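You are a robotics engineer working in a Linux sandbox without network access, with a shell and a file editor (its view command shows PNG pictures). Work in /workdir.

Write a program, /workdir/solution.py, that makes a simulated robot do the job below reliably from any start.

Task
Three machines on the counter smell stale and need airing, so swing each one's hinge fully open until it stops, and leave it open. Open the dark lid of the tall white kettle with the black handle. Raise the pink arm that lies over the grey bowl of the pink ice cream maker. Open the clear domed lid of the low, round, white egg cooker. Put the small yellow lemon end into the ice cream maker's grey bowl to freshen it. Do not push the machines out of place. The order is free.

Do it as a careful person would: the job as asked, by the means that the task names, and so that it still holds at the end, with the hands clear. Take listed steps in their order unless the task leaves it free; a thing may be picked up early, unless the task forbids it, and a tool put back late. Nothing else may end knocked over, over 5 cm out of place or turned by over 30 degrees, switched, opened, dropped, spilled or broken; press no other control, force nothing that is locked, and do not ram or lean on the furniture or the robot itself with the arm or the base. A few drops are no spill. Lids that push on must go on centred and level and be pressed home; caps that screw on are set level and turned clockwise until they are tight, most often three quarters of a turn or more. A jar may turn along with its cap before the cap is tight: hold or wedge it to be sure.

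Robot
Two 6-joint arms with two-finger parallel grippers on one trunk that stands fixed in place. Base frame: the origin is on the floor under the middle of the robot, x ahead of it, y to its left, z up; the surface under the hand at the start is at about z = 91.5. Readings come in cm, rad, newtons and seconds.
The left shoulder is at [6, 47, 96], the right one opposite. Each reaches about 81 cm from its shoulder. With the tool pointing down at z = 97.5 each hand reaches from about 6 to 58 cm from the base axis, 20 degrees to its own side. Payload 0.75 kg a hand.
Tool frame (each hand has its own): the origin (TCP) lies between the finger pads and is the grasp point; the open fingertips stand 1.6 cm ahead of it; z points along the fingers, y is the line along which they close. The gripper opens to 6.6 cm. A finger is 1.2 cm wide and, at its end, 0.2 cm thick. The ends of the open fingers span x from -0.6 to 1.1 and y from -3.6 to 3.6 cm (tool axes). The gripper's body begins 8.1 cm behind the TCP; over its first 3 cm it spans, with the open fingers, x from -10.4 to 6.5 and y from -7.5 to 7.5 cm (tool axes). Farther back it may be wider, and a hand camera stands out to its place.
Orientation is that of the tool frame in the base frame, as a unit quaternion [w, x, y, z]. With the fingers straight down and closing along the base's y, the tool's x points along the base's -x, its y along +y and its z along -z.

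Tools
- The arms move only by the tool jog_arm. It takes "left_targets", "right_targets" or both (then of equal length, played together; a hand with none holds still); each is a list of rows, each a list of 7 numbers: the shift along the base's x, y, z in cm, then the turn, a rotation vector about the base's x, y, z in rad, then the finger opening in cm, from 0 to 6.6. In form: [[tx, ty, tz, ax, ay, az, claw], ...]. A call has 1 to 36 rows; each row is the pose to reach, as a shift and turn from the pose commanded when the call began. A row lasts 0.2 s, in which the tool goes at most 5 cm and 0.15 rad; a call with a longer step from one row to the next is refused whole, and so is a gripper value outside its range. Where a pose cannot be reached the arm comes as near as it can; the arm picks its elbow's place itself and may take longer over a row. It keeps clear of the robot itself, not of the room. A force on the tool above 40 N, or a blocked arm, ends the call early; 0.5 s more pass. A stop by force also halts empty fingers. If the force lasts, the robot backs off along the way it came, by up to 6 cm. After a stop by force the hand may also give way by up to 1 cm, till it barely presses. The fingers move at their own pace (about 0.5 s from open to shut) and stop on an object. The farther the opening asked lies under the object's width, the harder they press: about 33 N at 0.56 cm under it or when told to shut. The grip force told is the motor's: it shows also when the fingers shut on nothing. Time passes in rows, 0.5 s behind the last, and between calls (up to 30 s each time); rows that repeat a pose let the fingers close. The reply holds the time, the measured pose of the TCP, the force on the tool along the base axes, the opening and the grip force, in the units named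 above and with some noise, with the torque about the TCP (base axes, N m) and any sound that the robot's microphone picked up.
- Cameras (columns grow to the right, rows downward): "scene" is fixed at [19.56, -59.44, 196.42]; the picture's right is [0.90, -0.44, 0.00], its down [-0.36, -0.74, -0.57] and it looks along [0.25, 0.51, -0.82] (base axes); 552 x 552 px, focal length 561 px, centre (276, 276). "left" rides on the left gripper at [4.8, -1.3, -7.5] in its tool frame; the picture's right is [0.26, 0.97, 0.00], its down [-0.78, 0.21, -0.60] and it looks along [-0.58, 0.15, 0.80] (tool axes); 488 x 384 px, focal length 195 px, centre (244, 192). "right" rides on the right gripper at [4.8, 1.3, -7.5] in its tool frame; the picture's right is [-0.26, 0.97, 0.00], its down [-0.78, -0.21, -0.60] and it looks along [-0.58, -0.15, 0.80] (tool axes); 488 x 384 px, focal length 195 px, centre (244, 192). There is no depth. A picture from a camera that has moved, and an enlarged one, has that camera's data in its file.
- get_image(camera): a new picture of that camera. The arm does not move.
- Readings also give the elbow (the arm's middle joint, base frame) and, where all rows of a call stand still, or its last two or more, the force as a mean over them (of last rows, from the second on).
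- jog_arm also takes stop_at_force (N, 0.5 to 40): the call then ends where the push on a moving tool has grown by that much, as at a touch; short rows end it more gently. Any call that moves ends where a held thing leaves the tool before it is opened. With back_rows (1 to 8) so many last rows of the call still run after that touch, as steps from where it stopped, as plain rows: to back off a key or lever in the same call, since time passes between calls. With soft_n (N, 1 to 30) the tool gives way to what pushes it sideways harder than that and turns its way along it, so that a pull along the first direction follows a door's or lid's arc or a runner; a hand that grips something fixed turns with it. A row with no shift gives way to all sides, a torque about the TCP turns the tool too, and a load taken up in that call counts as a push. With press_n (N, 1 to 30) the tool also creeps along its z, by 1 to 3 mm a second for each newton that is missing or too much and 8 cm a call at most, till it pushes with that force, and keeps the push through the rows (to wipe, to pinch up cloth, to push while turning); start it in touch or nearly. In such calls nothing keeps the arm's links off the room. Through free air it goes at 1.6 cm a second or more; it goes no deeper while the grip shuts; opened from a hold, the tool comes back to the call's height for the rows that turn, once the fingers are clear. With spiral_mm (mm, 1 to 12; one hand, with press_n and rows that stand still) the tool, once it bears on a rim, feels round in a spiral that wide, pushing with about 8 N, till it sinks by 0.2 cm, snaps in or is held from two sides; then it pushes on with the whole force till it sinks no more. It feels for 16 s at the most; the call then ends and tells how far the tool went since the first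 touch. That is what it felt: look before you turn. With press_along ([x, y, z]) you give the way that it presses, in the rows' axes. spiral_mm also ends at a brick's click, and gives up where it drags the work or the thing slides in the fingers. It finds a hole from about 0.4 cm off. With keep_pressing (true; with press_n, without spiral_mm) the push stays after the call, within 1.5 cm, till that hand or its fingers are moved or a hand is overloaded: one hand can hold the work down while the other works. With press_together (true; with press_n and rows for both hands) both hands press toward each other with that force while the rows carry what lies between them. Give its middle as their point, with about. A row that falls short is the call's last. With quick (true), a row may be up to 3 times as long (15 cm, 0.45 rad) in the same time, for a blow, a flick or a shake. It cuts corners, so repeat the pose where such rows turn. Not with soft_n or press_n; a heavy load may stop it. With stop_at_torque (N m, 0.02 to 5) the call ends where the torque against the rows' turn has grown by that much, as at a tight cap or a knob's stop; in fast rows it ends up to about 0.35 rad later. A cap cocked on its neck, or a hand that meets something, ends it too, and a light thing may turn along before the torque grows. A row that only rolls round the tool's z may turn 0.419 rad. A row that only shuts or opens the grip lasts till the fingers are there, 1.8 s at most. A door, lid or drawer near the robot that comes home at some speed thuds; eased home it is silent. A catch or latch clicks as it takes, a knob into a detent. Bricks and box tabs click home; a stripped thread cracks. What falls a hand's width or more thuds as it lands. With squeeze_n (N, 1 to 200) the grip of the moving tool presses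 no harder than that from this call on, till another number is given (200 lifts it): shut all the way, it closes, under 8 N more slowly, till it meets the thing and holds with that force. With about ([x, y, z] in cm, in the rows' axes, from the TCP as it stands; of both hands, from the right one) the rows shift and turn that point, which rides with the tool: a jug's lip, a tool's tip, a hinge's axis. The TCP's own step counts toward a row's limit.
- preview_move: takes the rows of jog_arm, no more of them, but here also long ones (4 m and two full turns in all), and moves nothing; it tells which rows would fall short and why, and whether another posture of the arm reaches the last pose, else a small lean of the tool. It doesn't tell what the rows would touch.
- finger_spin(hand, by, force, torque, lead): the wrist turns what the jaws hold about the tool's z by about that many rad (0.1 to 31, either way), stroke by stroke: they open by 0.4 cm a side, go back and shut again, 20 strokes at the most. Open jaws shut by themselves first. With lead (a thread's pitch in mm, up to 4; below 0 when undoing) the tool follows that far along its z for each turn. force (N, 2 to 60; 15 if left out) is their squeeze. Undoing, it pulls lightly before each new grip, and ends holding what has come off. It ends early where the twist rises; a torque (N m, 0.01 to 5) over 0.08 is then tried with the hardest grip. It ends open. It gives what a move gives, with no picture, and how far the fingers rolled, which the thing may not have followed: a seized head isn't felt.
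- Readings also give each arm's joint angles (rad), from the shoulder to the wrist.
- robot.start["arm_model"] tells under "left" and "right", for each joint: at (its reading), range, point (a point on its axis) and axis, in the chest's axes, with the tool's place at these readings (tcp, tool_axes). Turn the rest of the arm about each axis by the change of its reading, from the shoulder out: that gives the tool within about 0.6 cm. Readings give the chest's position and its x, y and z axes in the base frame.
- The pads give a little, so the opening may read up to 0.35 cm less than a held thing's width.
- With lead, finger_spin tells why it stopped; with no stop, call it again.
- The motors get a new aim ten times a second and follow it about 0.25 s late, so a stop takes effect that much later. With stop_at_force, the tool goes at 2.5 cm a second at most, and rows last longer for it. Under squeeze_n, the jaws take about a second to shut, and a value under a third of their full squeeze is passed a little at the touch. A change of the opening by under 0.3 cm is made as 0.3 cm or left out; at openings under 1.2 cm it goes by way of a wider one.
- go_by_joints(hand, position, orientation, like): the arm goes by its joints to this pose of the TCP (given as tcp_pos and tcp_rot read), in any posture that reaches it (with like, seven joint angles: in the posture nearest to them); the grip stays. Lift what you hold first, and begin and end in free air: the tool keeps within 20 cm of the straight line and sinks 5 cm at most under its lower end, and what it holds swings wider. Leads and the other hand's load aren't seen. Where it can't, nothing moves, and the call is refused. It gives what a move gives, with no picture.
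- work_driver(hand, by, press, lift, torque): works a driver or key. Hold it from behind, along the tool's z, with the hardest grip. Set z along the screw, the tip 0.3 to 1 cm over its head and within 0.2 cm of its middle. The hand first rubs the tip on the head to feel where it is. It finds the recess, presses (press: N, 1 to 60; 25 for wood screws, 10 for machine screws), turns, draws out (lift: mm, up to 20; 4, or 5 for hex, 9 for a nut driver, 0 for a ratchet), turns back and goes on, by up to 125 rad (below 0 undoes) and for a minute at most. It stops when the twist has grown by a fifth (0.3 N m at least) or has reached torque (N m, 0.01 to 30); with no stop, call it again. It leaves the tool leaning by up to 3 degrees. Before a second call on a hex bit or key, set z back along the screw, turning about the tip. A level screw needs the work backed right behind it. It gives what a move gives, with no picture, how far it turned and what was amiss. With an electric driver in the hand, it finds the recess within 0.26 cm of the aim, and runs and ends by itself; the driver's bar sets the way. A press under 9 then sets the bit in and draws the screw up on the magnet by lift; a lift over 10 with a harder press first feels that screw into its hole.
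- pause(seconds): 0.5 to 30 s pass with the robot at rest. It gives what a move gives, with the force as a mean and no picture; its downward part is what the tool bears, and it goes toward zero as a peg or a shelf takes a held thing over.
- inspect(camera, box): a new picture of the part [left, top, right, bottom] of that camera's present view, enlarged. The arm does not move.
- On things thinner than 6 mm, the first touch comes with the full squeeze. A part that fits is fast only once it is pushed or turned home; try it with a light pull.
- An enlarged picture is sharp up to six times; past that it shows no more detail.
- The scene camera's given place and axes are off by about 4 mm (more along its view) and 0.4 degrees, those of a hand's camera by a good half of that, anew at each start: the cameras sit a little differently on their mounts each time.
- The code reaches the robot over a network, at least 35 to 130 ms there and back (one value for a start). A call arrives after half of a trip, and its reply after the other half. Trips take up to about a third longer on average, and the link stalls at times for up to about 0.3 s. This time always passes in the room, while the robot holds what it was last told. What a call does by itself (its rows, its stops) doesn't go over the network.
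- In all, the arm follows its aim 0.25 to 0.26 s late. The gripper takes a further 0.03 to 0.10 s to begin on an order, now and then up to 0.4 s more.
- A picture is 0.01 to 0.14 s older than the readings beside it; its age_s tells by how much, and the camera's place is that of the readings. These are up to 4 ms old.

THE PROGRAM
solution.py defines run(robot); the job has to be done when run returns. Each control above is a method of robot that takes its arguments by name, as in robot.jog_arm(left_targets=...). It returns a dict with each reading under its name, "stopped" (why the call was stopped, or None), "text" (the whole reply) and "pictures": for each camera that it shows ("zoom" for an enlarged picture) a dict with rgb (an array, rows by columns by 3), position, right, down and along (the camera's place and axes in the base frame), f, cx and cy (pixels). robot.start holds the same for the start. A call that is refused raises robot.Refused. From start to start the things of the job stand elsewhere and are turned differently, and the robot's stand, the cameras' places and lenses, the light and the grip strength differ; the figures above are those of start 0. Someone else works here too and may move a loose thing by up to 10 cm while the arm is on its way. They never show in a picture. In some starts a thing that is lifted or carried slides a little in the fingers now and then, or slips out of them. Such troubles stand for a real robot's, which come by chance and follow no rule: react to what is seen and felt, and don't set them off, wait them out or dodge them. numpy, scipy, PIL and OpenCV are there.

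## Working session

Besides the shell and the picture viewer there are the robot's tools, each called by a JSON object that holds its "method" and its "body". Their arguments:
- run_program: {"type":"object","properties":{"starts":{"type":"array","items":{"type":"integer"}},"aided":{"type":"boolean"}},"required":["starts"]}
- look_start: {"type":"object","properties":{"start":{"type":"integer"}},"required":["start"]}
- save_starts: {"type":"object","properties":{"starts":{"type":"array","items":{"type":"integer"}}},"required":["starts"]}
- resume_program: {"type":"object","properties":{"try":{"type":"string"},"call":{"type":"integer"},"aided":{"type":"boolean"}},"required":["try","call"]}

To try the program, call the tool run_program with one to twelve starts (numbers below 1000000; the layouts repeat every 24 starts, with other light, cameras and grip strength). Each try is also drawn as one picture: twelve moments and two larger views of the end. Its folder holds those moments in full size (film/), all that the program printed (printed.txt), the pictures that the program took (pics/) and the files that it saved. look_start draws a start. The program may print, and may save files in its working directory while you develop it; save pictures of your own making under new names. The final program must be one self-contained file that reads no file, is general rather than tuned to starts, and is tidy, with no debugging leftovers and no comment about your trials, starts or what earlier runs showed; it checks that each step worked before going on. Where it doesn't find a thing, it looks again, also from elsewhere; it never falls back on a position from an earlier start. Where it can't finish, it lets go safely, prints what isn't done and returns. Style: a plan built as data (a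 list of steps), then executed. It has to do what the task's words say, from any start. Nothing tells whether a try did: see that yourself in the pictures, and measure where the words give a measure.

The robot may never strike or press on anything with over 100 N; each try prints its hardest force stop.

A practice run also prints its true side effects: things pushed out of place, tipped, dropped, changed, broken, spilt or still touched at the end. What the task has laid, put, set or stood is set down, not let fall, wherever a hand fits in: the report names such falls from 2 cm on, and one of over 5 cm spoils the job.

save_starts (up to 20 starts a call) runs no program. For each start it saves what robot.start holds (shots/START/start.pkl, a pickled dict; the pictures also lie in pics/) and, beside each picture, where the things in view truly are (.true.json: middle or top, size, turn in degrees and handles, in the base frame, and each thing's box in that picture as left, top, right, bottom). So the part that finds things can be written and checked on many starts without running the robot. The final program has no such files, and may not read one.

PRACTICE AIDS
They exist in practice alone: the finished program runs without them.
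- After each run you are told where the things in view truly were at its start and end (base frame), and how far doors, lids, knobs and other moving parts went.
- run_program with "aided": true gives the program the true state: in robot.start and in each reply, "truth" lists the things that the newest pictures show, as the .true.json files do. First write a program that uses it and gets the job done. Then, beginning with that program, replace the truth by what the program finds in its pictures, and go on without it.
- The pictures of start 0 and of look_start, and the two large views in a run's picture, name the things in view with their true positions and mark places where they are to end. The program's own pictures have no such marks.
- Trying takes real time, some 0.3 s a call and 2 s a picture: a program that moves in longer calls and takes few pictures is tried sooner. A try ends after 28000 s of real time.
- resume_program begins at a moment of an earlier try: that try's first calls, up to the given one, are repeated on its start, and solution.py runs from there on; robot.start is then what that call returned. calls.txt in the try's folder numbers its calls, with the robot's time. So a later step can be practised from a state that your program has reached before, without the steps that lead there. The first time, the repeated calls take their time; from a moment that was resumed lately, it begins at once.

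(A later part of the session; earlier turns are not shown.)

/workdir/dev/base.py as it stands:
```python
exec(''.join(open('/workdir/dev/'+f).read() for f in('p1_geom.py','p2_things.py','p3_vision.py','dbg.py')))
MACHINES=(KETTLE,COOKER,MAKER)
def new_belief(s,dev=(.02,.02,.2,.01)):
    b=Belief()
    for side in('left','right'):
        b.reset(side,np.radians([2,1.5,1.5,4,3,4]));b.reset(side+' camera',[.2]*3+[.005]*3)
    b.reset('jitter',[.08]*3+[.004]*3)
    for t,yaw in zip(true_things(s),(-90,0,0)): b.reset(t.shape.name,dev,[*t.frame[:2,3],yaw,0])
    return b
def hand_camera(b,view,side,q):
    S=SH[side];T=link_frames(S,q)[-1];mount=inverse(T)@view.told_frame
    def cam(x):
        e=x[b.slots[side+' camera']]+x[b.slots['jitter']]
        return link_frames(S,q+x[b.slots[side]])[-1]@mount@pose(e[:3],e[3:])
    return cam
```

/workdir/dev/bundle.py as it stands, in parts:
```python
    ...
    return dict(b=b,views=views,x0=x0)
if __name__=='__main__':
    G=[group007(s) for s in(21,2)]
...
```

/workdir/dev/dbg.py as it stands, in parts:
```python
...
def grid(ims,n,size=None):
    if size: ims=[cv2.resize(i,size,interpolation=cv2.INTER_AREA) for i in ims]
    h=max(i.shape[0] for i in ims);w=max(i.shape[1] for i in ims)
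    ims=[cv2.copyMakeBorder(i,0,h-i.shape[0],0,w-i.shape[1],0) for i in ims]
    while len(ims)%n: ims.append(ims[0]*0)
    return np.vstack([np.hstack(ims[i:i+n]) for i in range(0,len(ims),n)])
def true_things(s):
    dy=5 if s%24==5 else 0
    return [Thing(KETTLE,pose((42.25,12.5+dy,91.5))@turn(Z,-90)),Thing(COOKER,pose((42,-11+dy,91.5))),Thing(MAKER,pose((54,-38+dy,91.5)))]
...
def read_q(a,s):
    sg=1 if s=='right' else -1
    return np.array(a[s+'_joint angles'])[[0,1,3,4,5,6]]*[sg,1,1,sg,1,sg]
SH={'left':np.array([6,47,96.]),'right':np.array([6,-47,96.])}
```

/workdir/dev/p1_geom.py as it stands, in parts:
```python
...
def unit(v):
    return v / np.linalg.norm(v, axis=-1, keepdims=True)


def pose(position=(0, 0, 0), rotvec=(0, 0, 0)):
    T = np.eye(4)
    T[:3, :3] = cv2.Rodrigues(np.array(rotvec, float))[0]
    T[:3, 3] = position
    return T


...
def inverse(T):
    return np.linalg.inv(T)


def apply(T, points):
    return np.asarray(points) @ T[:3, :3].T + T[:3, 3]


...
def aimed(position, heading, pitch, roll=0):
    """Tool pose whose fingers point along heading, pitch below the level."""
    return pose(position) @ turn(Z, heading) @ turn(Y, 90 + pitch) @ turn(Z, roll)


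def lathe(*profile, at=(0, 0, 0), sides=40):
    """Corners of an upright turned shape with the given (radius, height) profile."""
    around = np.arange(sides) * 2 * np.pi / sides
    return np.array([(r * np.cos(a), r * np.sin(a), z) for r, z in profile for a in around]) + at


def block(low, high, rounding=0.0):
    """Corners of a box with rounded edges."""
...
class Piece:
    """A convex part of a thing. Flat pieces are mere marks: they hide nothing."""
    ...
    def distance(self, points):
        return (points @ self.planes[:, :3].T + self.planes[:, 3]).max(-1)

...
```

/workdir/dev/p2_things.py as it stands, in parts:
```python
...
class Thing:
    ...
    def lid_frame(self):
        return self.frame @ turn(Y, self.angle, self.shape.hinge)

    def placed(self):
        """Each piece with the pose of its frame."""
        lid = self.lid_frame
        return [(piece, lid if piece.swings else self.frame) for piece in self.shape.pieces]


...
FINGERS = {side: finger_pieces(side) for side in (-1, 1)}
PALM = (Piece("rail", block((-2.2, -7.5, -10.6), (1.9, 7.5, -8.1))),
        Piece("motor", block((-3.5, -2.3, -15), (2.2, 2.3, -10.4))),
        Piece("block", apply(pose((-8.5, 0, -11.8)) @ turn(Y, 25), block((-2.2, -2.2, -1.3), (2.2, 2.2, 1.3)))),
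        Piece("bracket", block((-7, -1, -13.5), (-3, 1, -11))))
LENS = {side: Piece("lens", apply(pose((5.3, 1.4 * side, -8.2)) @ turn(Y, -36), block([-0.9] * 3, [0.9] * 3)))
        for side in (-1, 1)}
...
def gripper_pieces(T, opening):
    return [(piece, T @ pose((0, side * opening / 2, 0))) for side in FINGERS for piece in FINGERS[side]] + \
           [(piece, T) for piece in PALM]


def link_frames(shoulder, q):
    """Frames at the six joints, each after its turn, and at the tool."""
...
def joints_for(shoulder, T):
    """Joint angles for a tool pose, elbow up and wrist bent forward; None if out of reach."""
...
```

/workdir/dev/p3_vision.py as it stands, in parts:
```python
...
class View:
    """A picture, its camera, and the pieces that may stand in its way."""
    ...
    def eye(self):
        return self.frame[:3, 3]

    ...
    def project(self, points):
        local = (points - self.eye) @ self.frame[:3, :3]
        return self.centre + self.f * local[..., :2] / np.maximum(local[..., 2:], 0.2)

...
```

```bash
cd /workdir/dev; cat > design.py <<'EOF'
exec(open('base.py').read())
import itertools
def skin(piece,gap=.7):
    h=ConvexHull(piece.corners);out=[]
    for a,b,c in piece.corners[h.simplices]:
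        n=int(max(np.linalg.norm(a-b),np.linalg.norm(a-c),np.linalg.norm(b-c))/gap)+1
        out+=[a+(b-a)*i/n+(c-a)*j/n for i in range(n+1) for j in range(n+1-i)]
    out=np.array(out);return out[np.unique((out/gap*1.5).round(),axis=0,return_index=True)[1]]
WRIST=Piece('wrist',block((-3.2,-3.2,-23.5),(3.2,3.2,-14)))
SK={id(p):skin(p) for p in [*FINGERS[1],*FINGERS[-1],*PALM,*LENS.values(),WRIST]}
def cloud(T,w,side,fingers=True,body=True,back=0):
    L=[]
    for p,F in gripper_pieces(T,w)+[(LENS[1 if side=='right' else -1],T),(WRIST,T)]:
        if (p.name=='finger' and fingers) or (p.name!='finger' and body):
            s=SK[id(p)];L.append(apply(F,s[s[:,2]<=1.61-back]))
    return np.vstack(L)
HOOD=Piece('hood',[(x,y,z) for y in(14.7,25.4) for x,z in((49.9,111),(49.9,112),(55.3,119.3),(68,119.3),(68,111))])
POP=Piece('pop',lathe((7,91.5),(7,112),at=(62,20,0)))
EXTRA=[(HOOD,np.eye(4)),(POP,np.eye(4)),(Piece('cab',block((58,-99,145),(90,3,200))),np.eye(4)),(Piece('eggs',block((28.5,-65.5,90),(42.5,-48.8,97))),np.eye(4)),(Piece('counter',block((27,-99,80),(90,99,91.5))),np.eye(4))]
DISC=Piece('blade',lathe((1.75,7.75),(3.56,10.2),(3.56,12.5)),swings=True)
def dist(P,placed,skip=()):
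    best=(99,'')
    for p,T in placed:
        if p.flat or p.name in skip: continue
        Q=apply(inverse(T),P);near=np.linalg.norm(Q-p.centre,axis=1)<p.radius+4
        if not near.any(): continue
        Q=Q[near]
        if p.name=='blade' and DISC_ON: p=DISC
        d=p.distance(Q)
        if p.clear:
            r=np.hypot(Q[:,0],Q[:,1]);z=Q[:,2]-7.7
            d=np.where(z<0,np.hypot(r-7.9,z),abs(np.hypot(r,z*7.95/8.4)-7.95))-.1
        if p.name=='bowl':
            r=np.hypot(Q[:,0],Q[:,1]);d=np.maximum(abs(r-6.9)-.6,Q[:,2]-17)
        best=min(best,(round(float(d.min()),2),p.name))
    return best
DISC_ON=True
def arm_ok(side,T):
    q=joints_for(SH[side],T);r=np.linalg.norm(T[:3,3]-20*T[:3,2]-SH[side])
    return r,(0 if q is None else np.degrees(q[4])),q
TH=true_things(0)
def others(t,ang={}): return EXTRA+[x for o in TH if o is not t for x in replace(o,angle=ang.get(o.shape.name,0)).placed()]
EOF
cat > d1.py <<'EOF'
exec(open('design.py').read())
t=TH[0];res=[]
for aend in (50,60,82):
  res=[]
  for h,p0,p1 in itertools.product(range(0,100,10),(30,45,60),(0,10,20,30)):
    R=[];B=[];Ts=[]
    for f in np.linspace(0,1,5):
        tt=replace(t,angle=aend*f);T=tt.lid_frame@aimed((-1.3,0,22.4),h,p0+(p1-p0)*f)@pose((0,0,-.5));Ts.append((tt,T))
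    back=T@pose((-2,0,-4))
    for _,T2 in Ts+[(0,back),(0,Ts[0][1]@pose((0,0,-5)))]:
        r,b,q=arm_ok('left',T2);R.append(r);B.append(b)
    if max(R)>58 or min(B)<15: continue
    cf=min(dist(cloud(T,2.3,'left',body=False),tt.placed(),('knob','stem')) for tt,T in Ts)
    cb=min(dist(cloud(T,4,'left',fingers=False),tt.placed()+others(t)) for tt,T in Ts)
    res.append((h,p0,p1,round(max(R),1),round(min(B)),cf,cb))
  print(aend)
  for r in res:
    if r[5][0]>-.05 and r[6][0]>.8 and r[1]!=60: print('  ',r)
EOF
OMP_NUM_THREADS=1 python3 d1.py
```

```text
50
   (30, 30, 10, np.float64(57.1), 36, (0.11, 'lid'), (2.39, 'lid'))
   (30, 45, 10, np.float64(57.1), 54, (0.08, 'lid'), (2.39, 'lid'))
   (40, 30, 10, np.float64(55.2), 28, (0.1, 'lid'), (2.3, 'lid'))
   (40, 45, 10, np.float64(55.2), 50, (0.08, 'lid'), (2.3, 'lid'))
   (50, 30, 10, np.float64(53.6), 26, (0.08, 'lid'), (2.19, 'lid'))
   (50, 30, 20, np.float64(57.6), 26, (0.19, 'lid'), (3.22, 'lid'))
   (50, 45, 10, np.float64(53.6), 49, (0.08, 'lid'), (2.19, 'lid'))
   (50, 45, 20, np.float64(57.6), 49, (0.08, 'lid'), (3.22, 'lid'))
   (60, 30, 10, np.float64(52.4), 31, (0.04, 'lid'), (2.08, 'lid'))
   (60, 30, 20, np.float64(56.6), 31, (0.19, 'lid'), (3.11, 'lid'))
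   (60, 45, 10, np.float64(52.4), 52, (0.04, 'lid'), (2.08, 'lid'))
   (60, 45, 20, np.float64(56.6), 52, (0.08, 'lid'), (3.11, 'lid'))
   (70, 30, 10, np.float64(51.7), 41, (0.01, 'lid'), (1.95, 'lid'))
   (70, 30, 20, np.float64(56.0), 41, (0.19, 'lid'), (2.98, 'lid'))
   (70, 45, 10, np.float64(51.7), 57, (0.01, 'lid'), (1.95, 'lid'))
   (70, 45, 20, np.float64(56.0), 57, (0.08, 'lid'), (2.98, 'lid'))
   (80, 30, 10, np.float64(51.5), 52, (-0.03, 'lid'), (1.82, 'lid'))
   (80, 30, 20, np.float64(55.8), 52, (0.19, 'lid'), (2.85, 'lid'))
   (80, 45, 10, np.float64(51.5), 64, (-0.03, 'lid'), (1.82, 'lid'))
   (80, 45, 20, np.float64(55.8), 64, (0.08, 'lid'), (2.85, 'lid'))
   (90, 30, 20, np.float64(56.0), 64, (0.19, 'lid'), (2.72, 'lid'))
   (90, 45, 20, np.float64(56.0), 72, (0.08, 'lid'), (2.72, 'lid'))
60
   (50, 30, 10, np.float64(57.0), 26, (0.08, 'lid'), (2.19, 'lid'))
   (50, 45, 10, np.float64(57.0), 49, (0.08, 'lid'), (2.19, 'lid'))
   (60, 30, 10, np.float64(55.4), 31, (0.04, 'lid'), (2.08, 'lid'))
   (60, 45, 10, np.float64(55.4), 52, (0.04, 'lid'), (2.08, 'lid'))
   (70, 30, 10, np.float64(54.2), 41, (0.01, 'lid'), (1.95, 'lid'))
   (70, 45, 10, np.float64(54.2), 57, (0.01, 'lid'), (1.95, 'lid'))
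   (80, 30, 10, np.float64(53.4), 52, (-0.03, 'lid'), (1.82, 'lid'))
   (80, 30, 20, np.float64(57.7), 52, (0.19, 'lid'), (2.85, 'lid'))
   (80, 45, 10, np.float64(53.4), 64, (-0.03, 'lid'), (1.82, 'lid'))
   (80, 45, 20, np.float64(57.7), 64, (0.08, 'lid'), (2.85, 'lid'))
   (90, 30, 20, np.float64(57.4), 64, (0.19, 'lid'), (2.72, 'lid'))
   (90, 45, 20, np.float64(57.4), 72, (0.08, 'lid'), (2.72, 'lid'))
82
   (80, 30, 10, np.float64(56.9), 52, (-0.03, 'lid'), (1.82, 'lid'))
   (80, 45, 10, np.float64(56.9), 64, (-0.03, 'lid'), (1.82, 'lid'))
```

```bash
cd /workdir/dev; cat > d2.py <<'EOF'
exec(open('design.py').read())
TIP=np.array([(x,y,1.6) for x in(-.5,.7) for y in(-.2,.2)])
def push_pose(t,pt,nm,h,p,r,gap=0):
    T=t.frame@aimed((0,0,0),h,p,r);n=t.lid_frame[:3,:3]@unit(np.array(nm,float));tips=TIP@T[:3,:3].T
    T[:3,3]=apply(t.lid_frame,pt)-tips.mean(0)-n*((tips-tips.mean(0))@n).max()-n*gap
    return T
for t,side,pts,a0,hs,ps in ((TH[0],'left',[((-2.3,0,19.5),(0,0,1))],55,(0,20,40,60),(0,10,20,30)),
     (TH[1],'right',[((-7.8*np.cos(e),0,7.7+8.2*np.sin(e)),(-np.cos(e),0,np.sin(e))) for e in np.radians([45,55])],55,(0,15,30),(-10,0,10,20)),
     (TH[2],'right',[((-3,0,19.2),(0,0,1))],55,(-45,-30,30,45,60),(0,10,20))):
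  print(t.shape.name)
  for (pt,nm),h,p,r in itertools.product(pts,hs,ps,(0,) if t is not TH[2] else (-40,0,40)):
    Ts=[(tt,push_pose(tt,pt,nm,h,p,r)) for a in np.linspace(a0,t.shape.travel,4) for tt in[replace(t,angle=a)]]
    S=push_pose(Ts[0][0],pt,nm,h,p,r,1);Ts+=[(Ts[0][0],S@pose((0,0,-d))) for d in(0,4,8)]+[(Ts[-1][0],Ts[-1][1]@pose((0,0,-d))) for d in(4,8)]
    A=[arm_ok(side,T) for _,T in Ts];R=max(a[0] for a in A);B=min(a[1] for a in A)
    if R>57.5 or B<14: continue
    cf=min(dist(cloud(T,0,side,body=False,back=1.6),tt.placed()) for tt,T in Ts)
    cb=min(dist(cloud(T,0,side,fingers=False),tt.placed()+others(t)) for tt,T in Ts)
    if cf[0]>.1 and cb[0]>.5: print('  ',np.round(pt,1),h,p,r,'reach %.1f bend %d'%(R,B),cf,cb)
EOF
OMP_NUM_THREADS=1 python3 d2.py
```

```text
kettle
   [-2.3  0.  19.5] 0 0 0 reach 46.8 bend 64 (1.64, 'lid') (0.53, 'spout')
   [-2.3  0.  19.5] 0 10 0 reach 48.9 bend 63 (1.39, 'lid') (1.64, 'spout')
   [-2.3  0.  19.5] 0 20 0 reach 51.3 bend 66 (1.1, 'lid') (3.38, 'spout')
   [-2.3  0.  19.5] 0 30 0 reach 54.6 bend 72 (0.78, 'lid') (5.2, 'hood')
   [-2.3  0.  19.5] 20 0 0 reach 41.8 bend 38 (1.4, 'lid') (1.25, 'spout')
   [-2.3  0.  19.5] 20 10 0 reach 44.2 bend 36 (1.15, 'lid') (2.2, 'spout')
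   [-2.3  0.  19.5] 20 20 0 reach 47.1 bend 41 (0.87, 'lid') (3.48, 'spout')
   [-2.3  0.  19.5] 20 30 0 reach 50.4 bend 51 (0.56, 'lid') (6.34, 'lid')
   [-2.3  0.  19.5] 40 20 0 reach 45.3 bend 19 (0.49, 'lid') (3.13, 'lid')
   [-2.3  0.  19.5] 40 30 0 reach 48.8 bend 34 (0.21, 'lid') (3.16, 'lid')
   [-2.3  0.  19.5] 60 0 0 reach 40.8 bend 29 (0.48, 'lid') (1.62, 'spout')
   [-2.3  0.  19.5] 60 10 0 reach 43.3 bend 22 (0.26, 'lid') (2.4, 'lid')
egg cooker
ice cream maker
   [-3.   0.  19.2] 45 0 -40 reach 53.2 bend 53 (0.11, 'blade') (0.51, 'blade')
   [-3.   0.  19.2] 45 10 -40 reach 55.5 bend 55 (0.46, 'lid') (0.92, 'blade')
   [-3.   0.  19.2] 45 10 0 reach 55.7 bend 55 (0.13, 'blade') (0.74, 'blade')
   [-3.   0.  19.2] 60 0 -40 reach 57.3 bend 71 (0.27, 'lid') (2.16, 'blade')
   [-3.   0.  19.2] 60 0 40 reach 57.4 bend 71 (0.56, 'blade') (1.25, 'blade')
```

```bash
cd /workdir/dev; cat > d3.py <<'EOF'
exec(open('d2.py').read().split('for t,side,pts')[0])
def test(t,side,pt,nm,a0,h,p0,p1,r,verbose=False):
    Ts=[(tt,push_pose(tt,pt,nm,h,p0+(p1-p0)*f,r)) for f in np.linspace(0,1,4) for tt in[replace(t,angle=a0+(t.shape.travel-a0)*f)]]
    S=push_pose(Ts[0][0],pt,nm,h,p0,r,.7);Ts+=[(Ts[0][0],S@pose((0,0,-d))) for d in(0,4,8)]+[(Ts[-1][0],Ts[-1][1]@pose((0,0,-d))) for d in(4,8)]
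    A=[arm_ok(side,T) for _,T in Ts];R=max(a[0] for a in A);B=min(a[1] for a in A)
    if R>58: return R,B,(-9,''),(-9,'')
    cf=[dist(cloud(T,0,side,body=False,back=2),tt.placed()) for tt,T in Ts]
    cb=[dist(cloud(T,0,side,fingers=False),tt.placed()+others(t)) for tt,T in Ts]
    if verbose: print(cf,cb)
    return round(R,1),round(B),min(cf),min(cb)
if __name__=='__main__':
  t=TH[1]
  for e,h,p,r in itertools.product((45,60),(0,30),(-10,0,10),(0,90,-90)):
    E=np.radians(e);pt,nm=(-7.8*np.cos(E),0,7.7+8.2*np.sin(E)),(-np.cos(E),0,np.sin(E))
    print(e,h,p,r,*test(t,'right',pt,nm,55,h,p,p,r))
EOF
OMP_NUM_THREADS=1 python3 d3.py
```

```text
45 0 -10 0 49.4 57 (-0.09, 'lid') (1.54, 'lid')
45 0 -10 90 49.4 57 (-0.1, 'lid') (1.4, 'lid')
45 0 -10 -90 49.6 57 (-0.1, 'lid') (-0.64, 'handle')
45 0 0 0 50.2 51 (-0.1, 'lid') (1.57, 'lid')
45 0 0 90 50.3 51 (-0.1, 'lid') (1.41, 'lid')
45 0 0 -90 50.4 51 (-0.1, 'lid') (0.99, 'handle')
45 0 10 0 51.7 48 (-0.1, 'lid') (1.56, 'lid')
45 0 10 90 51.8 48 (-0.1, 'lid') (1.45, 'lid')
45 0 10 -90 52.0 48 (-0.1, 'lid') (1.45, 'lid')
45 30 -10 0 44.4 38 (-0.1, 'lid') (0.0, 'lid')
45 30 -10 90 44.4 38 (-0.1, 'lid') (-0.08, 'lid')
45 30 -10 -90 44.4 38 (-0.1, 'lid') (-0.09, 'lid')
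45 30 0 0 45.2 22 (-0.1, 'lid') (0.04, 'lid')
45 30 0 90 45.2 22 (-0.1, 'lid') (0.15, 'lid')
45 30 0 -90 45.2 22 (-0.1, 'lid') (-0.06, 'lid')
45 30 10 0 47.0 8 (-0.1, 'lid') (0.07, 'lid')
45 30 10 90 47.0 8 (-0.1, 'lid') (0.24, 'lid')
45 30 10 -90 47.0 8 (-0.1, 'lid') (-0.01, 'lid')
60 0 -10 0 49.7 57 (-0.1, 'lid') (-0.1, 'lid')
60 0 -10 90 49.7 57 (-0.1, 'lid') (-0.08, 'lid')
60 0 -10 -90 49.8 57 (-0.1, 'lid') (-0.79, 'handle')
60 0 0 0 50.4 51 (-0.09, 'lid') (-0.1, 'lid')
60 0 0 90 50.4 50 (-0.1, 'lid') (-0.1, 'lid')
60 0 0 -90 50.5 50 (-0.1, 'lid') (-0.44, 'handle')
60 0 10 0 51.8 47 (-0.1, 'lid') (-0.09, 'lid')
60 0 10 90 51.8 47 (-0.09, 'lid') (-0.1, 'lid')
60 0 10 -90 51.9 47 (-0.09, 'lid') (-0.1, 'lid')
60 30 -10 0 44.8 39 (-0.1, 'lid') (-0.1, 'lid')
60 30 -10 90 44.7 39 (-0.1, 'lid') (-0.09, 'lid')
60 30 -10 -90 44.7 39 (-0.1, 'lid') (-0.1, 'lid')
60 30 0 0 45.5 24 (-0.09, 'lid') (-0.1, 'lid')
60 30 0 90 45.4 24 (-0.1, 'lid') (-0.09, 'lid')
60 30 0 -90 45.4 24 (-0.1, 'lid') (-0.1, 'lid')
60 30 10 0 47.0 9 (-0.1, 'lid') (-0.1, 'lid')
60 30 10 90 47.0 9 (-0.1, 'lid') (-0.1, 'lid')
60 30 10 -90 47.0 9 (-0.1, 'lid') (-0.1, 'lid')
```

```bash
cd /workdir/dev; cat > d4.py <<'EOF'
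exec(open('d3.py').read().split("if __name__")[0])
t=TH[2]
for h,p,r in itertools.product((30,40,50),((10,10),(25,15)),(-60,-30,0,30,60)):
    out=[]
    for DISC_ON in (False,True): out.append(test(t,'right',(-3.2,0,19.2),(0,0,1),55,h,*p,r))
    if out[0][3][0]>.3: print(h,p,r,*out[0],out[1][2:])
print('lift')
DISC_ON=True
for t,pt,w,combos in((TH[2],(-3.6,0,20.8),5.3,[(45,p1,a) for a in(50,60,70) for p1 in(-15,-25,-35)]),(TH[1],(-2,0,17.8),2.6,[(p0,p1,a) for p0 in(50,) for a in(45,55,65) for p1 in(5,-5,-15)])):
  for p0,p1,aend in combos:
    Ts=[(tt,tt.lid_frame@aimed(pt,0,p0+(p1-p0)*f)@pose((0,0,-.4))) for f in np.linspace(0,1,5) for tt in[replace(t,angle=aend*f)]]
    A=[arm_ok('right',T) for T in [x[1] for x in Ts]+[Ts[-1][1]@pose((-2,0,-4)),Ts[0][1]@pose((0,0,-6))]]
    cf=min(dist(cloud(T,w,'right',body=False),tt.placed(),('knob','stem')+(('lid',) if w>5 else())) for tt,T in Ts)
    cb=min(dist(cloud(T,w+1,'right',fingers=False),tt.placed()+others(t)) for tt,T in Ts)
    print(t.shape.name,p0,p1,aend,[round(float(a[0]),1) for a in A[4:]],round(min(a[1] for a in A)),cf,cb)
EOF
OMP_NUM_THREADS=1 python3 d4.py
```

```text
30 (10, 10) 60 52.8 34 (0.31, 'blade') (0.7, 'blade') ((-0.83, 'blade'), (-0.81, 'blade'))
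30 (25, 15) 60 54.3 43 (0.93, 'blade') (1.41, 'blade') ((-0.67, 'blade'), (-0.14, 'blade'))
40 (10, 10) -60 54.5 48 (0.73, 'lid') (0.66, 'blade') ((0.17, 'blade'), (0.51, 'blade'))
40 (10, 10) -30 54.6 49 (0.71, 'blade') (0.36, 'blade') ((0.38, 'blade'), (0.37, 'blade'))
40 (10, 10) 0 54.8 49 (0.77, 'blade') (0.79, 'blade') ((-0.34, 'blade'), (0.21, 'blade'))
40 (10, 10) 60 54.6 49 (0.36, 'blade') (1.02, 'blade') ((-0.23, 'blade'), (-0.15, 'blade'))
40 (25, 15) -60 55.9 55 (0.38, 'lid') (0.88, 'blade') ((0.38, 'lid'), (0.93, 'blade'))
40 (25, 15) -30 56.0 55 (0.71, 'lid') (0.62, 'blade') ((0.62, 'blade'), (0.63, 'blade'))
40 (25, 15) 0 56.1 55 (0.85, 'lid') (0.88, 'blade') ((-0.23, 'blade'), (0.59, 'blade'))
40 (25, 15) 60 56.0 55 (0.98, 'blade') (1.47, 'blade') ((0.12, 'blade'), (0.36, 'blade'))
50 (10, 10) -60 56.8 62 (0.5, 'lid') (1.71, 'blade') ((0.5, 'lid'), (1.56, 'blade'))
50 (10, 10) -30 56.9 62 (0.7, 'lid') (1.46, 'blade') ((0.7, 'lid'), (1.63, 'blade'))
50 (10, 10) 0 57.1 62 (0.82, 'blade') (1.62, 'blade') ((0.59, 'blade'), (1.4, 'blade'))
50 (10, 10) 30 57.0 62 (0.95, 'lid') (0.6, 'blade') ((0.22, 'blade'), (0.63, 'blade'))
50 (10, 10) 60 56.9 62 (0.87, 'blade') (1.28, 'blade') ((0.54, 'blade'), (0.79, 'blade'))
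lift
ice cream maker 45 -15 50 [52.1, 53.9, 44.3] 48 (2.44, 'shaft') (5.23, 'lid')
ice cream maker 45 -25 50 [48.7, 49.7, 44.3] 39 (2.33, 'shaft') (5.23, 'lid')
ice cream maker 45 -35 50 [45.5, 45.6, 44.3] 25 (2.26, 'shaft') (2.93, 'blade')
ice cream maker 45 -15 60 [58.0, 60.4, 44.3] 48 (2.44, 'shaft') (3.84, 'cab')
ice cream maker 45 -25 60 [54.5, 56.2, 44.3] 48 (2.33, 'shaft') (4.27, 'cab')
ice cream maker 45 -35 60 [51.1, 52.0, 44.3] 41 (2.26, 'shaft') (2.93, 'blade')
ice cream maker 45 -15 70 [63.8, 66.6, 44.3] 0 (2.44, 'shaft') (2.98, 'cab')
ice cream maker 45 -25 70 [60.3, 62.6, 44.3] 0 (2.33, 'shaft') (2.9, 'cab')
ice cream maker 45 -35 70 [56.8, 58.4, 44.3] 48 (2.26, 'shaft') (2.93, 'blade')
egg cooker 50 5 45 [58.3, 60.4, 52.1] 72 (0.53, 'lid') (2.95, 'lid')
egg cooker 50 -5 45 [55.5, 57.1, 52.1] 69 (0.53, 'lid') (1.57, 'lid')
egg cooker 50 -15 45 [52.9, 53.8, 52.1] 61 (0.18, 'lid') (0.11, 'lid')
egg cooker 50 5 55 [62.4, 64.9, 52.1] 0 (0.53, 'lid') (2.95, 'lid')
egg cooker 50 -5 55 [59.6, 61.6, 52.1] 0 (0.53, 'lid') (1.57, 'lid')
egg cooker 50 -15 55 [56.8, 58.2, 52.1] 70 (0.18, 'lid') (0.11, 'lid')
egg cooker 50 5 65 [66.5, 69.3, 52.1] 0 (0.53, 'lid') (2.95, 'lid')
egg cooker 50 -5 65 [63.6, 66.0, 52.1] 0 (0.53, 'lid') (1.57, 'lid')
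egg cooker 50 -15 65 [60.8, 62.6, 52.1] 0 (0.18, 'lid') (0.11, 'lid')
```

```bash
cd /workdir/dev; python3 - <<'EOF'
import json,glob
v=set()
for f in sorted(glob.glob('/workdir/shots/*/pics/*.true.json')):
    d=json.load(open(f))
    for t in (d if isinstance(d,list) else d['things']):
        if 'now' in t: v.add((t['name'],t['now'],tuple(t['shut_open'])))
print(v)
EOF
cat > d5.py <<'EOF'
exec(open('d3.py').read().split("if __name__")[0])
t=TH[2];side='right'
for w,h,(p0,p1),r in itertools.product((6.6,0),(15,25,35),((25,15),(30,22)),(-30,0,30)):
    def PP(tt,p,gap=0): return push_pose(tt,(-3.3,-.4,19.2),(0,0,1),h,p,r,gap)@pose((0,-w/2,0))
    Ts=[(tt,PP(tt,p0+(p1-p0)*f)) for f in np.linspace(0,1,4) for tt in[replace(t,angle=55+40*f)]]
    S=PP(Ts[0][0],p0,1);Ts+=[(Ts[0][0],S@pose((0,0,-d))) for d in(0,4,8)]+[(Ts[-1][0],Ts[-1][1]@pose((0,0,-d))) for d in(4,8)]
    A=[arm_ok(side,T) for _,T in Ts];R=max(a[0] for a in A);B=min(a[1] for a in A);out=[]
    for DISC_ON in(False,True):
        out+=[min(dist(cloud(T,w,side,body=False,back=2),tt.placed()) for tt,T in Ts),min(dist(cloud(T,w,side,fingers=False),tt.placed()+others(t)) for tt,T in Ts)]
    if out[1][0]>.5: print(w,h,p0,p1,r,round(R,1),round(B),*out)
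EOF
OMP_NUM_THREADS=1 python3 d5.py
```

```text
{('egg cooker lid', -0.0, (0.0, 100.0)), ('ice cream dasher', 0.0, (0.0, 360.0)), ('ice cream maker switch', -0.0, (0.0, 18.0)), ('kettle lid', -0.0, (0.0, 82.0)), ('ice cream maker arm', -0.0, (0.0, 95.0))}
6.6 15 25 15 -30 54.8 35 (0.77, 'blade') (1.2, 'blade') (-1.29, 'blade') (-1.22, 'blade')
6.6 15 30 22 -30 57.2 47 (1.52, 'shaft') (2.23, 'shaft') (-0.8, 'blade') (-0.42, 'blade')
6.6 15 30 22 0 55.8 44 (1.71, 'lid') (0.54, 'blade') (-1.09, 'blade') (-0.12, 'blade')
6.6 25 25 15 -30 56.1 44 (0.8, 'blade') (1.21, 'blade') (-0.35, 'blade') (-0.07, 'blade')
6.6 25 25 15 0 54.9 42 (1.19, 'shaft') (1.82, 'blade') (-1.07, 'blade') (-0.57, 'blade')
6.6 25 30 22 -30 58.4 53 (1.7, 'blade') (2.39, 'cab') (0.11, 'blade') (0.53, 'blade')
6.6 25 30 22 0 57.1 51 (1.62, 'lid') (1.95, 'blade') (-0.67, 'blade') (0.26, 'blade')
6.6 35 25 15 -30 57.9 56 (0.85, 'blade') (1.26, 'blade') (0.55, 'blade') (1.06, 'blade')
6.6 35 25 15 0 56.9 54 (1.46, 'blade') (2.33, 'blade') (-0.37, 'blade') (0.43, 'blade')
6.6 35 25 15 30 55.4 51 (1.36, 'lid') (0.84, 'blade') (-0.23, 'blade') (0.86, 'blade')
6.6 35 30 22 -30 60.1 61 (1.6, 'lid') (2.11, 'cab') (0.88, 'blade') (1.61, 'blade')
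6.6 35 30 22 0 59.0 60 (1.46, 'lid') (1.91, 'cab') (0.09, 'blade') (1.08, 'blade')
6.6 35 30 22 30 57.3 58 (1.25, 'lid') (0.99, 'blade') (0.3, 'blade') (1.09, 'blade')
0 15 30 22 30 55.2 42 (1.58, 'lid') (0.92, 'blade') (-0.64, 'blade') (-0.92, 'blade')
0 25 30 22 -30 56.0 48 (1.2, 'lid') (0.82, 'blade') (0.11, 'blade') (0.2, 'blade')
0 25 30 22 30 55.9 48 (1.35, 'lid') (0.92, 'blade') (-0.12, 'blade') (-0.39, 'blade')
0 35 30 22 -30 57.4 56 (0.93, 'lid') (0.8, 'blade') (0.88, 'blade') (0.91, 'blade')
0 35 30 22 0 57.3 56 (1.01, 'lid') (0.84, 'blade') (0.09, 'blade') (0.88, 'blade')
0 35 30 22 30 57.3 56 (1.13, 'lid') (1.18, 'blade') (0.3, 'blade') (0.46, 'blade')
```

```bash
cd /workdir/dev; cat > d6.py <<'EOF'
exec(open('design.py').read())
from scipy.optimize import minimize
DISC_ON=False
t=replace(TH[2],angle=float(sys.argv[1]));side='right'
WL=np.vstack([skin(Piece('w',block((2.3,-2,-1.5),(6.5,2,4.3))),1),skin(Piece('w',block((-2.4,-3,-2.4),(6.5,3,2.4))),1)])
FA=skin(Piece('w',block((-20,-2.5,-2.2),(0,2.5,2.2))),1.5)
LEM=skin(Piece('l',lathe((2,1.8),(1.4,.3),(.4,-.4))))
SK={id(p):skin(p,1.2) for p in [*FINGERS[1],*FINGERS[-1],*PALM,*LENS.values()]}
PL=[(p,T) for p,T in t.placed() if p.name in('bowl','handle','lid','shaft','blade','column')]
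def clear(T,w,lem=True):
    q=joints_for(SH[side],T)
    if q is None: return (-5,'reach')
    if abs(q[5])>2.85 or q[4]>2.1: return (-3,'joint')
    F=link_frames(SH[side],q)
    P=[apply(Fr,SK[id(p)]) for p,Fr in gripper_pieces(T,w)+[(LENS[1],T)]]+[apply(F[4],WL),apply(F[3],FA)]+([apply(T,LEM)] if lem else [])
    return dist(np.vstack(P),PL)
def P(v,z,h,r): return t.frame@aimed((v[0],v[1],z),h,v[2]*10,r)
for h,r in itertools.product((-45,0,45),(-165,-135,-90,-45,0,45,90,135,165)):
    out=[]
    v=np.array([-.5,0,8])
    for z in (9.8,12.5,15,17.5,20):
        def f(u):
            c=clear(P(u,z,h,r),4.8)[0]
            return -min(c,2)+.03*np.sum((u-v)**2)+max(0,np.hypot(u[0],u[1])-4)
        v=minimize(f,v,method='Nelder-Mead',options=dict(initial_simplex=v+np.r_[[[0,0,0]],-np.eye(3)],maxfev=60)).x
        c=clear(P(v,z,h,r),4.8);out.append((v.round(1).tolist(),c))
        if c[0]<.3: break
    if len(out)==5: print(h,r,*out,flush=True)
EOF
time OMP_NUM_THREADS=1 python3 d6.py 94
```

```text
0 -165 ([-0.6, 0.0, 8.2], (0.3, 'bowl')) ([-0.5, 0.1, 7.9], (0.84, 'blade')) ([-0.1, 0.6, 6.6], (1.48, 'blade')) ([-0.4, 0.4, 6.2], (2.02, 'blade')) ([-0.9, 0.3, 4.7], (2.0, 'blade'))
45 -165 ([-1.0, -0.2, 8.2], (0.34, 'blade')) ([-0.8, -0.2, 7.8], (0.83, 'blade')) ([-0.6, 0.4, 6.4], (1.37, 'bowl')) ([-1.2, -0.3, 6.1], (1.97, 'blade')) ([-2.1, -0.5, 4.5], (2.01, 'blade'))
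real	0m4.185s
user	0m4.081s
sys	0m0.060s
```

```bash
cd /workdir/dev; python3 - <<'EOF'
s=open('d6.py').read()
s=s.replace("(-45,0,45),(-165,-135,-90,-45,0,45,90,135,165)","(-60,-30,0,30,60),(-180,-160,-135,-20,0,20,135,160,180)").replace("(9.8,12.5,15,17.5,20)","(10.4,12.5,15,17.5,20.3)").replace("maxfev=60","maxfev=150").replace("-min(c,2)+.03","-min(c,1.6)+.02").replace("c[0]<.3","c[0]<.4")
open('d6.py','w').write(s)
EOF
time OMP_NUM_THREADS=1 python3 d6.py 94;  python3 - <<'EOF'
import cv2
im=cv2.imread('/workdir/runs/006_start21/pics/063_zoom.png');im2=cv2.imread('/workdir/runs/006_start21/pics/064_right.png');im3=cv2.imread('/workdir/runs/006_start21/pics/036_zoom.png')
import numpy as np
f=lambda i:(255*(cv2.resize(i,(700,int(700*i.shape[0]/i.shape[1])))/255.)**.5).astype('uint8')
o=np.zeros((700,2100,3),'uint8')
for k,i in enumerate((im,im2,im3)): j=f(i);o[:j.shape[0],700*k:700*k+700]=j
cv2.imwrite('/workdir/view/z.png',o)
EOF
```

```text
-60 -180 ([0.2, -0.4, 7.3], (0.56, 'blade')) ([-0.0, 0.2, 7.2], (0.79, 'blade')) ([0.3, -0.5, 6.3], (1.6, 'blade')) ([0.2, -0.4, 5.9], (1.6, 'blade')) ([-0.4, -0.3, 4.1], (1.6, 'blade'))
-60 180 ([0.2, -0.4, 7.3], (0.56, 'blade')) ([-0.0, 0.2, 7.2], (0.79, 'blade')) ([0.3, -0.5, 6.3], (1.6, 'blade')) ([0.2, -0.4, 5.9], (1.6, 'blade')) ([-0.4, -0.3, 4.1], (1.6, 'blade'))
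-30 -180 ([0.4, -0.2, 7.5], (0.73, 'blade')) ([1.7, -1.0, 6.6], (1.2, 'blade')) ([1.3, -0.5, 6.0], (1.6, 'blade')) ([1.3, -0.4, 5.7], (1.6, 'blade')) ([0.5, -0.4, 4.0], (1.6, 'blade'))
-30 160 ([-0.5, -0.4, 7.9], (0.55, 'blade')) ([0.9, -1.1, 6.8], (1.15, 'blade')) ([1.2, -1.1, 6.0], (1.6, 'blade')) ([1.1, -1.0, 5.6], (1.6, 'blade')) ([-0.1, -0.9, 3.6], (1.6, 'blade'))
-30 180 ([0.4, -0.2, 7.5], (0.73, 'blade')) ([1.7, -1.0, 6.6], (1.2, 'blade')) ([1.3, -0.5, 6.0], (1.6, 'blade')) ([1.3, -0.4, 5.7], (1.6, 'blade')) ([0.5, -0.4, 4.0], (1.6, 'blade'))
0 -160 ([-0.1, 0.2, 8.0], (0.56, 'blade')) ([-0.2, 0.1, 7.8], (0.83, 'blade')) ([-0.1, 0.7, 6.6], (1.41, 'blade')) ([-0.2, 0.7, 6.3], (1.6, 'blade')) ([-0.9, 0.7, 5.1], (1.6, 'blade'))
0 135 ([-0.1, -0.7, 8.0], (0.43, 'blade')) ([1.0, -1.0, 7.0], (0.97, 'blade')) ([1.0, -1.5, 6.3], (1.33, 'blade')) ([0.9, -1.5, 5.9], (1.6, 'blade')) ([-0.0, -0.2, 4.3], (1.6, 'blade'))
30 -180 ([0.3, 0.2, 7.7], (0.82, 'blade')) ([-0.1, 0.2, 7.3], (0.88, 'blade')) ([0.6, 0.4, 6.1], (1.6, 'blade')) ([0.5, 0.4, 5.8], (1.6, 'blade')) ([-0.2, -0.5, 4.0], (1.6, 'blade'))
30 -135 ([-0.7, 0.9, 8.1], (0.5, 'blade')) ([-1.0, 0.9, 8.0], (0.77, 'blade')) ([-1.0, 1.3, 6.9], (1.15, 'bowl')) ([-1.1, 1.3, 6.5], (1.6, 'blade')) ([-1.2, 1.3, 6.0], (1.6, 'blade'))
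30 160 ([0.2, -0.3, 7.9], (0.57, 'blade')) ([1.3, 0.1, 6.7], (1.08, 'blade')) ([1.4, 0.2, 5.9], (1.45, 'blade')) ([1.2, 0.2, 5.4], (1.6, 'blade')) ([0.1, 0.2, 3.7], (1.6, 'blade'))
30 180 ([0.3, 0.2, 7.7], (0.82, 'blade')) ([-0.1, 0.2, 7.3], (0.88, 'blade')) ([0.6, 0.4, 6.1], (1.6, 'blade')) ([0.5, 0.4, 5.8], (1.6, 'blade')) ([-0.2, -0.5, 4.0], (1.6, 'blade'))
60 -180 ([0.2, 0.8, 7.1], (0.48, 'bowl')) ([1.2, 2.0, 6.2], (1.23, 'blade')) ([0.4, 1.3, 5.9], (1.53, 'blade')) ([0.3, 1.1, 5.5], (1.6, 'blade')) ([-0.4, 0.1, 3.3], (1.6, 'blade'))
60 -160 ([-0.7, 0.1, 7.7], (0.41, 'blade')) ([-1.0, -0.2, 7.6], (0.66, 'blade')) ([-0.9, 0.2, 6.5], (1.33, 'blade')) ([-1.0, 0.1, 6.1], (1.6, 'blade')) ([-1.6, -0.8, 4.4], (1.6, 'blade'))
60 180 ([0.2, 0.8, 7.1], (0.48, 'bowl')) ([1.2, 2.0, 6.2], (1.23, 'blade')) ([0.4, 1.3, 5.9], (1.53, 'blade')) ([0.3, 1.1, 5.5], (1.6, 'blade')) ([-0.4, 0.1, 3.3], (1.6, 'blade'))
real	0m23.171s
user	0m22.982s
sys	0m0.059s
```

View /workdir/view/z.png

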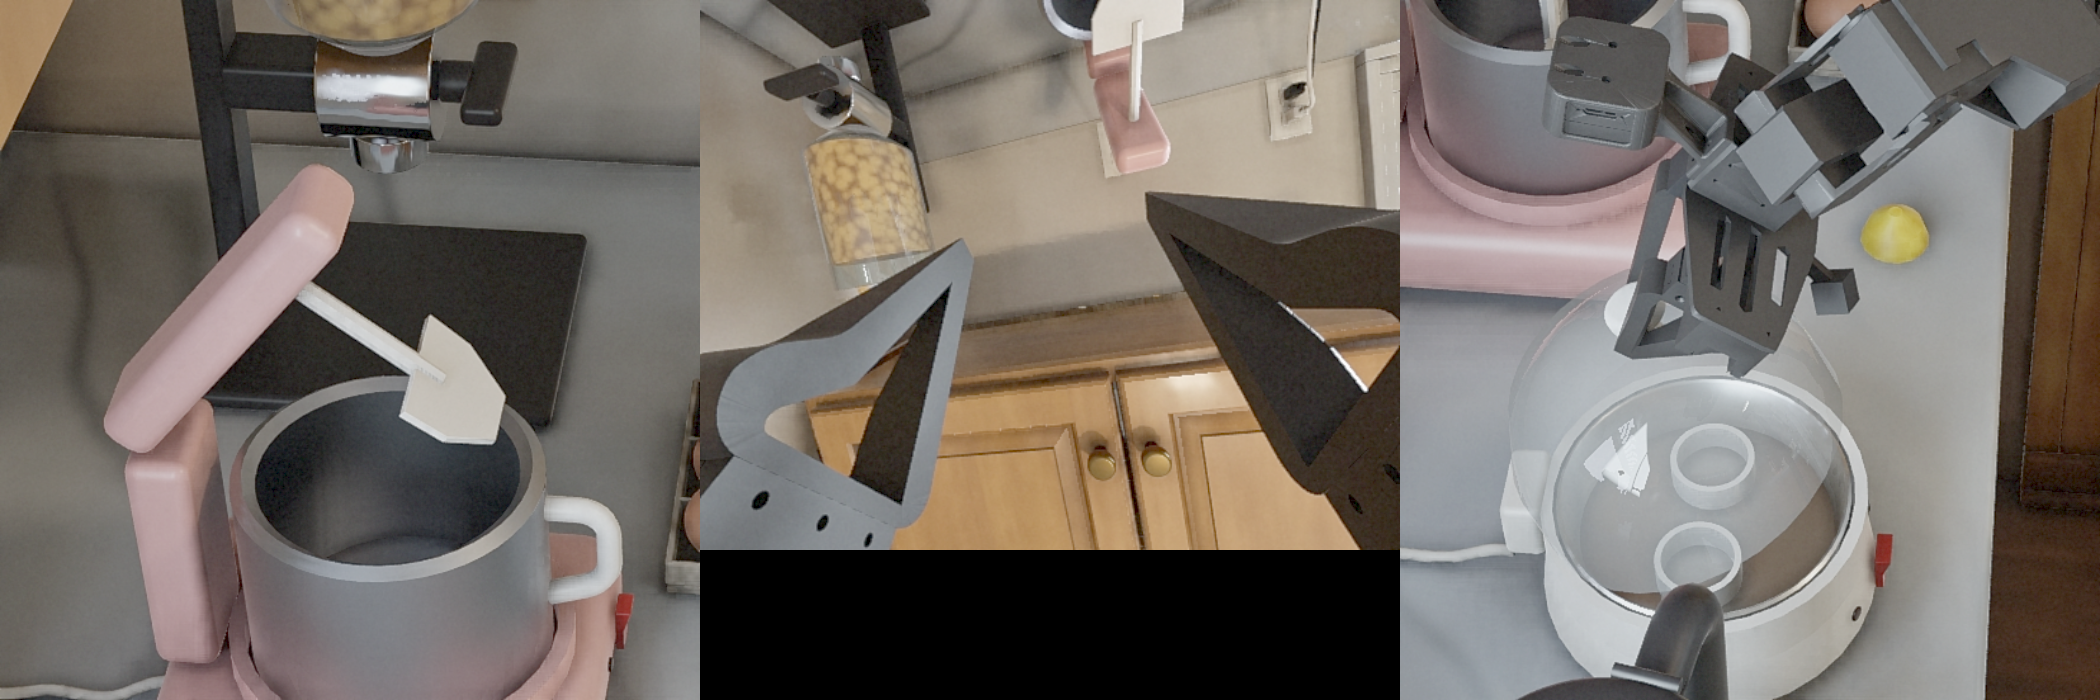

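```bash
cd /workdir/dev; cat > t9.py <<'EOF'
exec(open('base.py').read())
L=pickle.load(open('../runs/006_start21/log.pkl','rb'));ims=[]
off={'right':np.radians([.48,.1,-.05,-1.29,.17,-.93]),'left':np.radians([2.55,.75,-.73,-3.75,3.7,-2.89])}
W=[(4,Piece('w',block((2.3,-2,-4.2),(6.5,2,1.5)))),(4,Piece('w',block((-1.3,-2.8,-1.5),(6.5,2.8,1.5)))),(3,Piece('f',block((-10,-2.3,-1.8),(1.5,2.3,1.8)))),(2,Piece('f',block((0,-2,-1.5),(20,2,1.5))))]
for i,l in enumerate(L):
    if l[1] in('left','right') and l[2] is not None: a=l[4];side=l[1]
    if i in(30,33,41,44,11,19):
        v=View(l[4]['pictures']['zoom']);F=link_frames(SH[side],read_q(a,side)+off[side])
        im=cv2.resize((255*(v.rgb[:,:,::-1]/255.)**.5).astype(np.uint8),None,fx=1.3,fy=1.3)
        for p,T in [(p,F[k]) for k,p in W]+gripper_pieces(F[-1],a[side+'_width'])+[(LENS[1 if side=='right' else -1],F[-1])]:
            cv2.polylines(im,[cv2.convexHull((v.project(apply(T,p.corners))*1.3).astype(np.int32))],True,(0,255,0) if p.name in'wf' else (0,200,255),1)
        ims.append(im)
        if i==44:
            t=TH=true_things(21)[2]
cv2.imwrite('../view/z.png',grid(ims,3))
v=View(L[56][4]['pictures']['zoom']);t=true_things(21)[2]
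for z in(7,7.5,8): print(z,v.project(apply(t.frame,[(0,-6.25,z),(0,-6.25,17),(0,6.25,17)]))*700/552)
EOF
OMP_NUM_THREADS=1 python3 t9.py
```

```text
7 [[430.16 533.19]
 [416.74 381.43]
 [370.87 552.75]]
7.5 [[429.52 525.94]
 [416.74 381.43]
 [370.87 552.75]]
8 [[428.88 518.66]
 [416.74 381.43]
 [370.87 552.75]]
```

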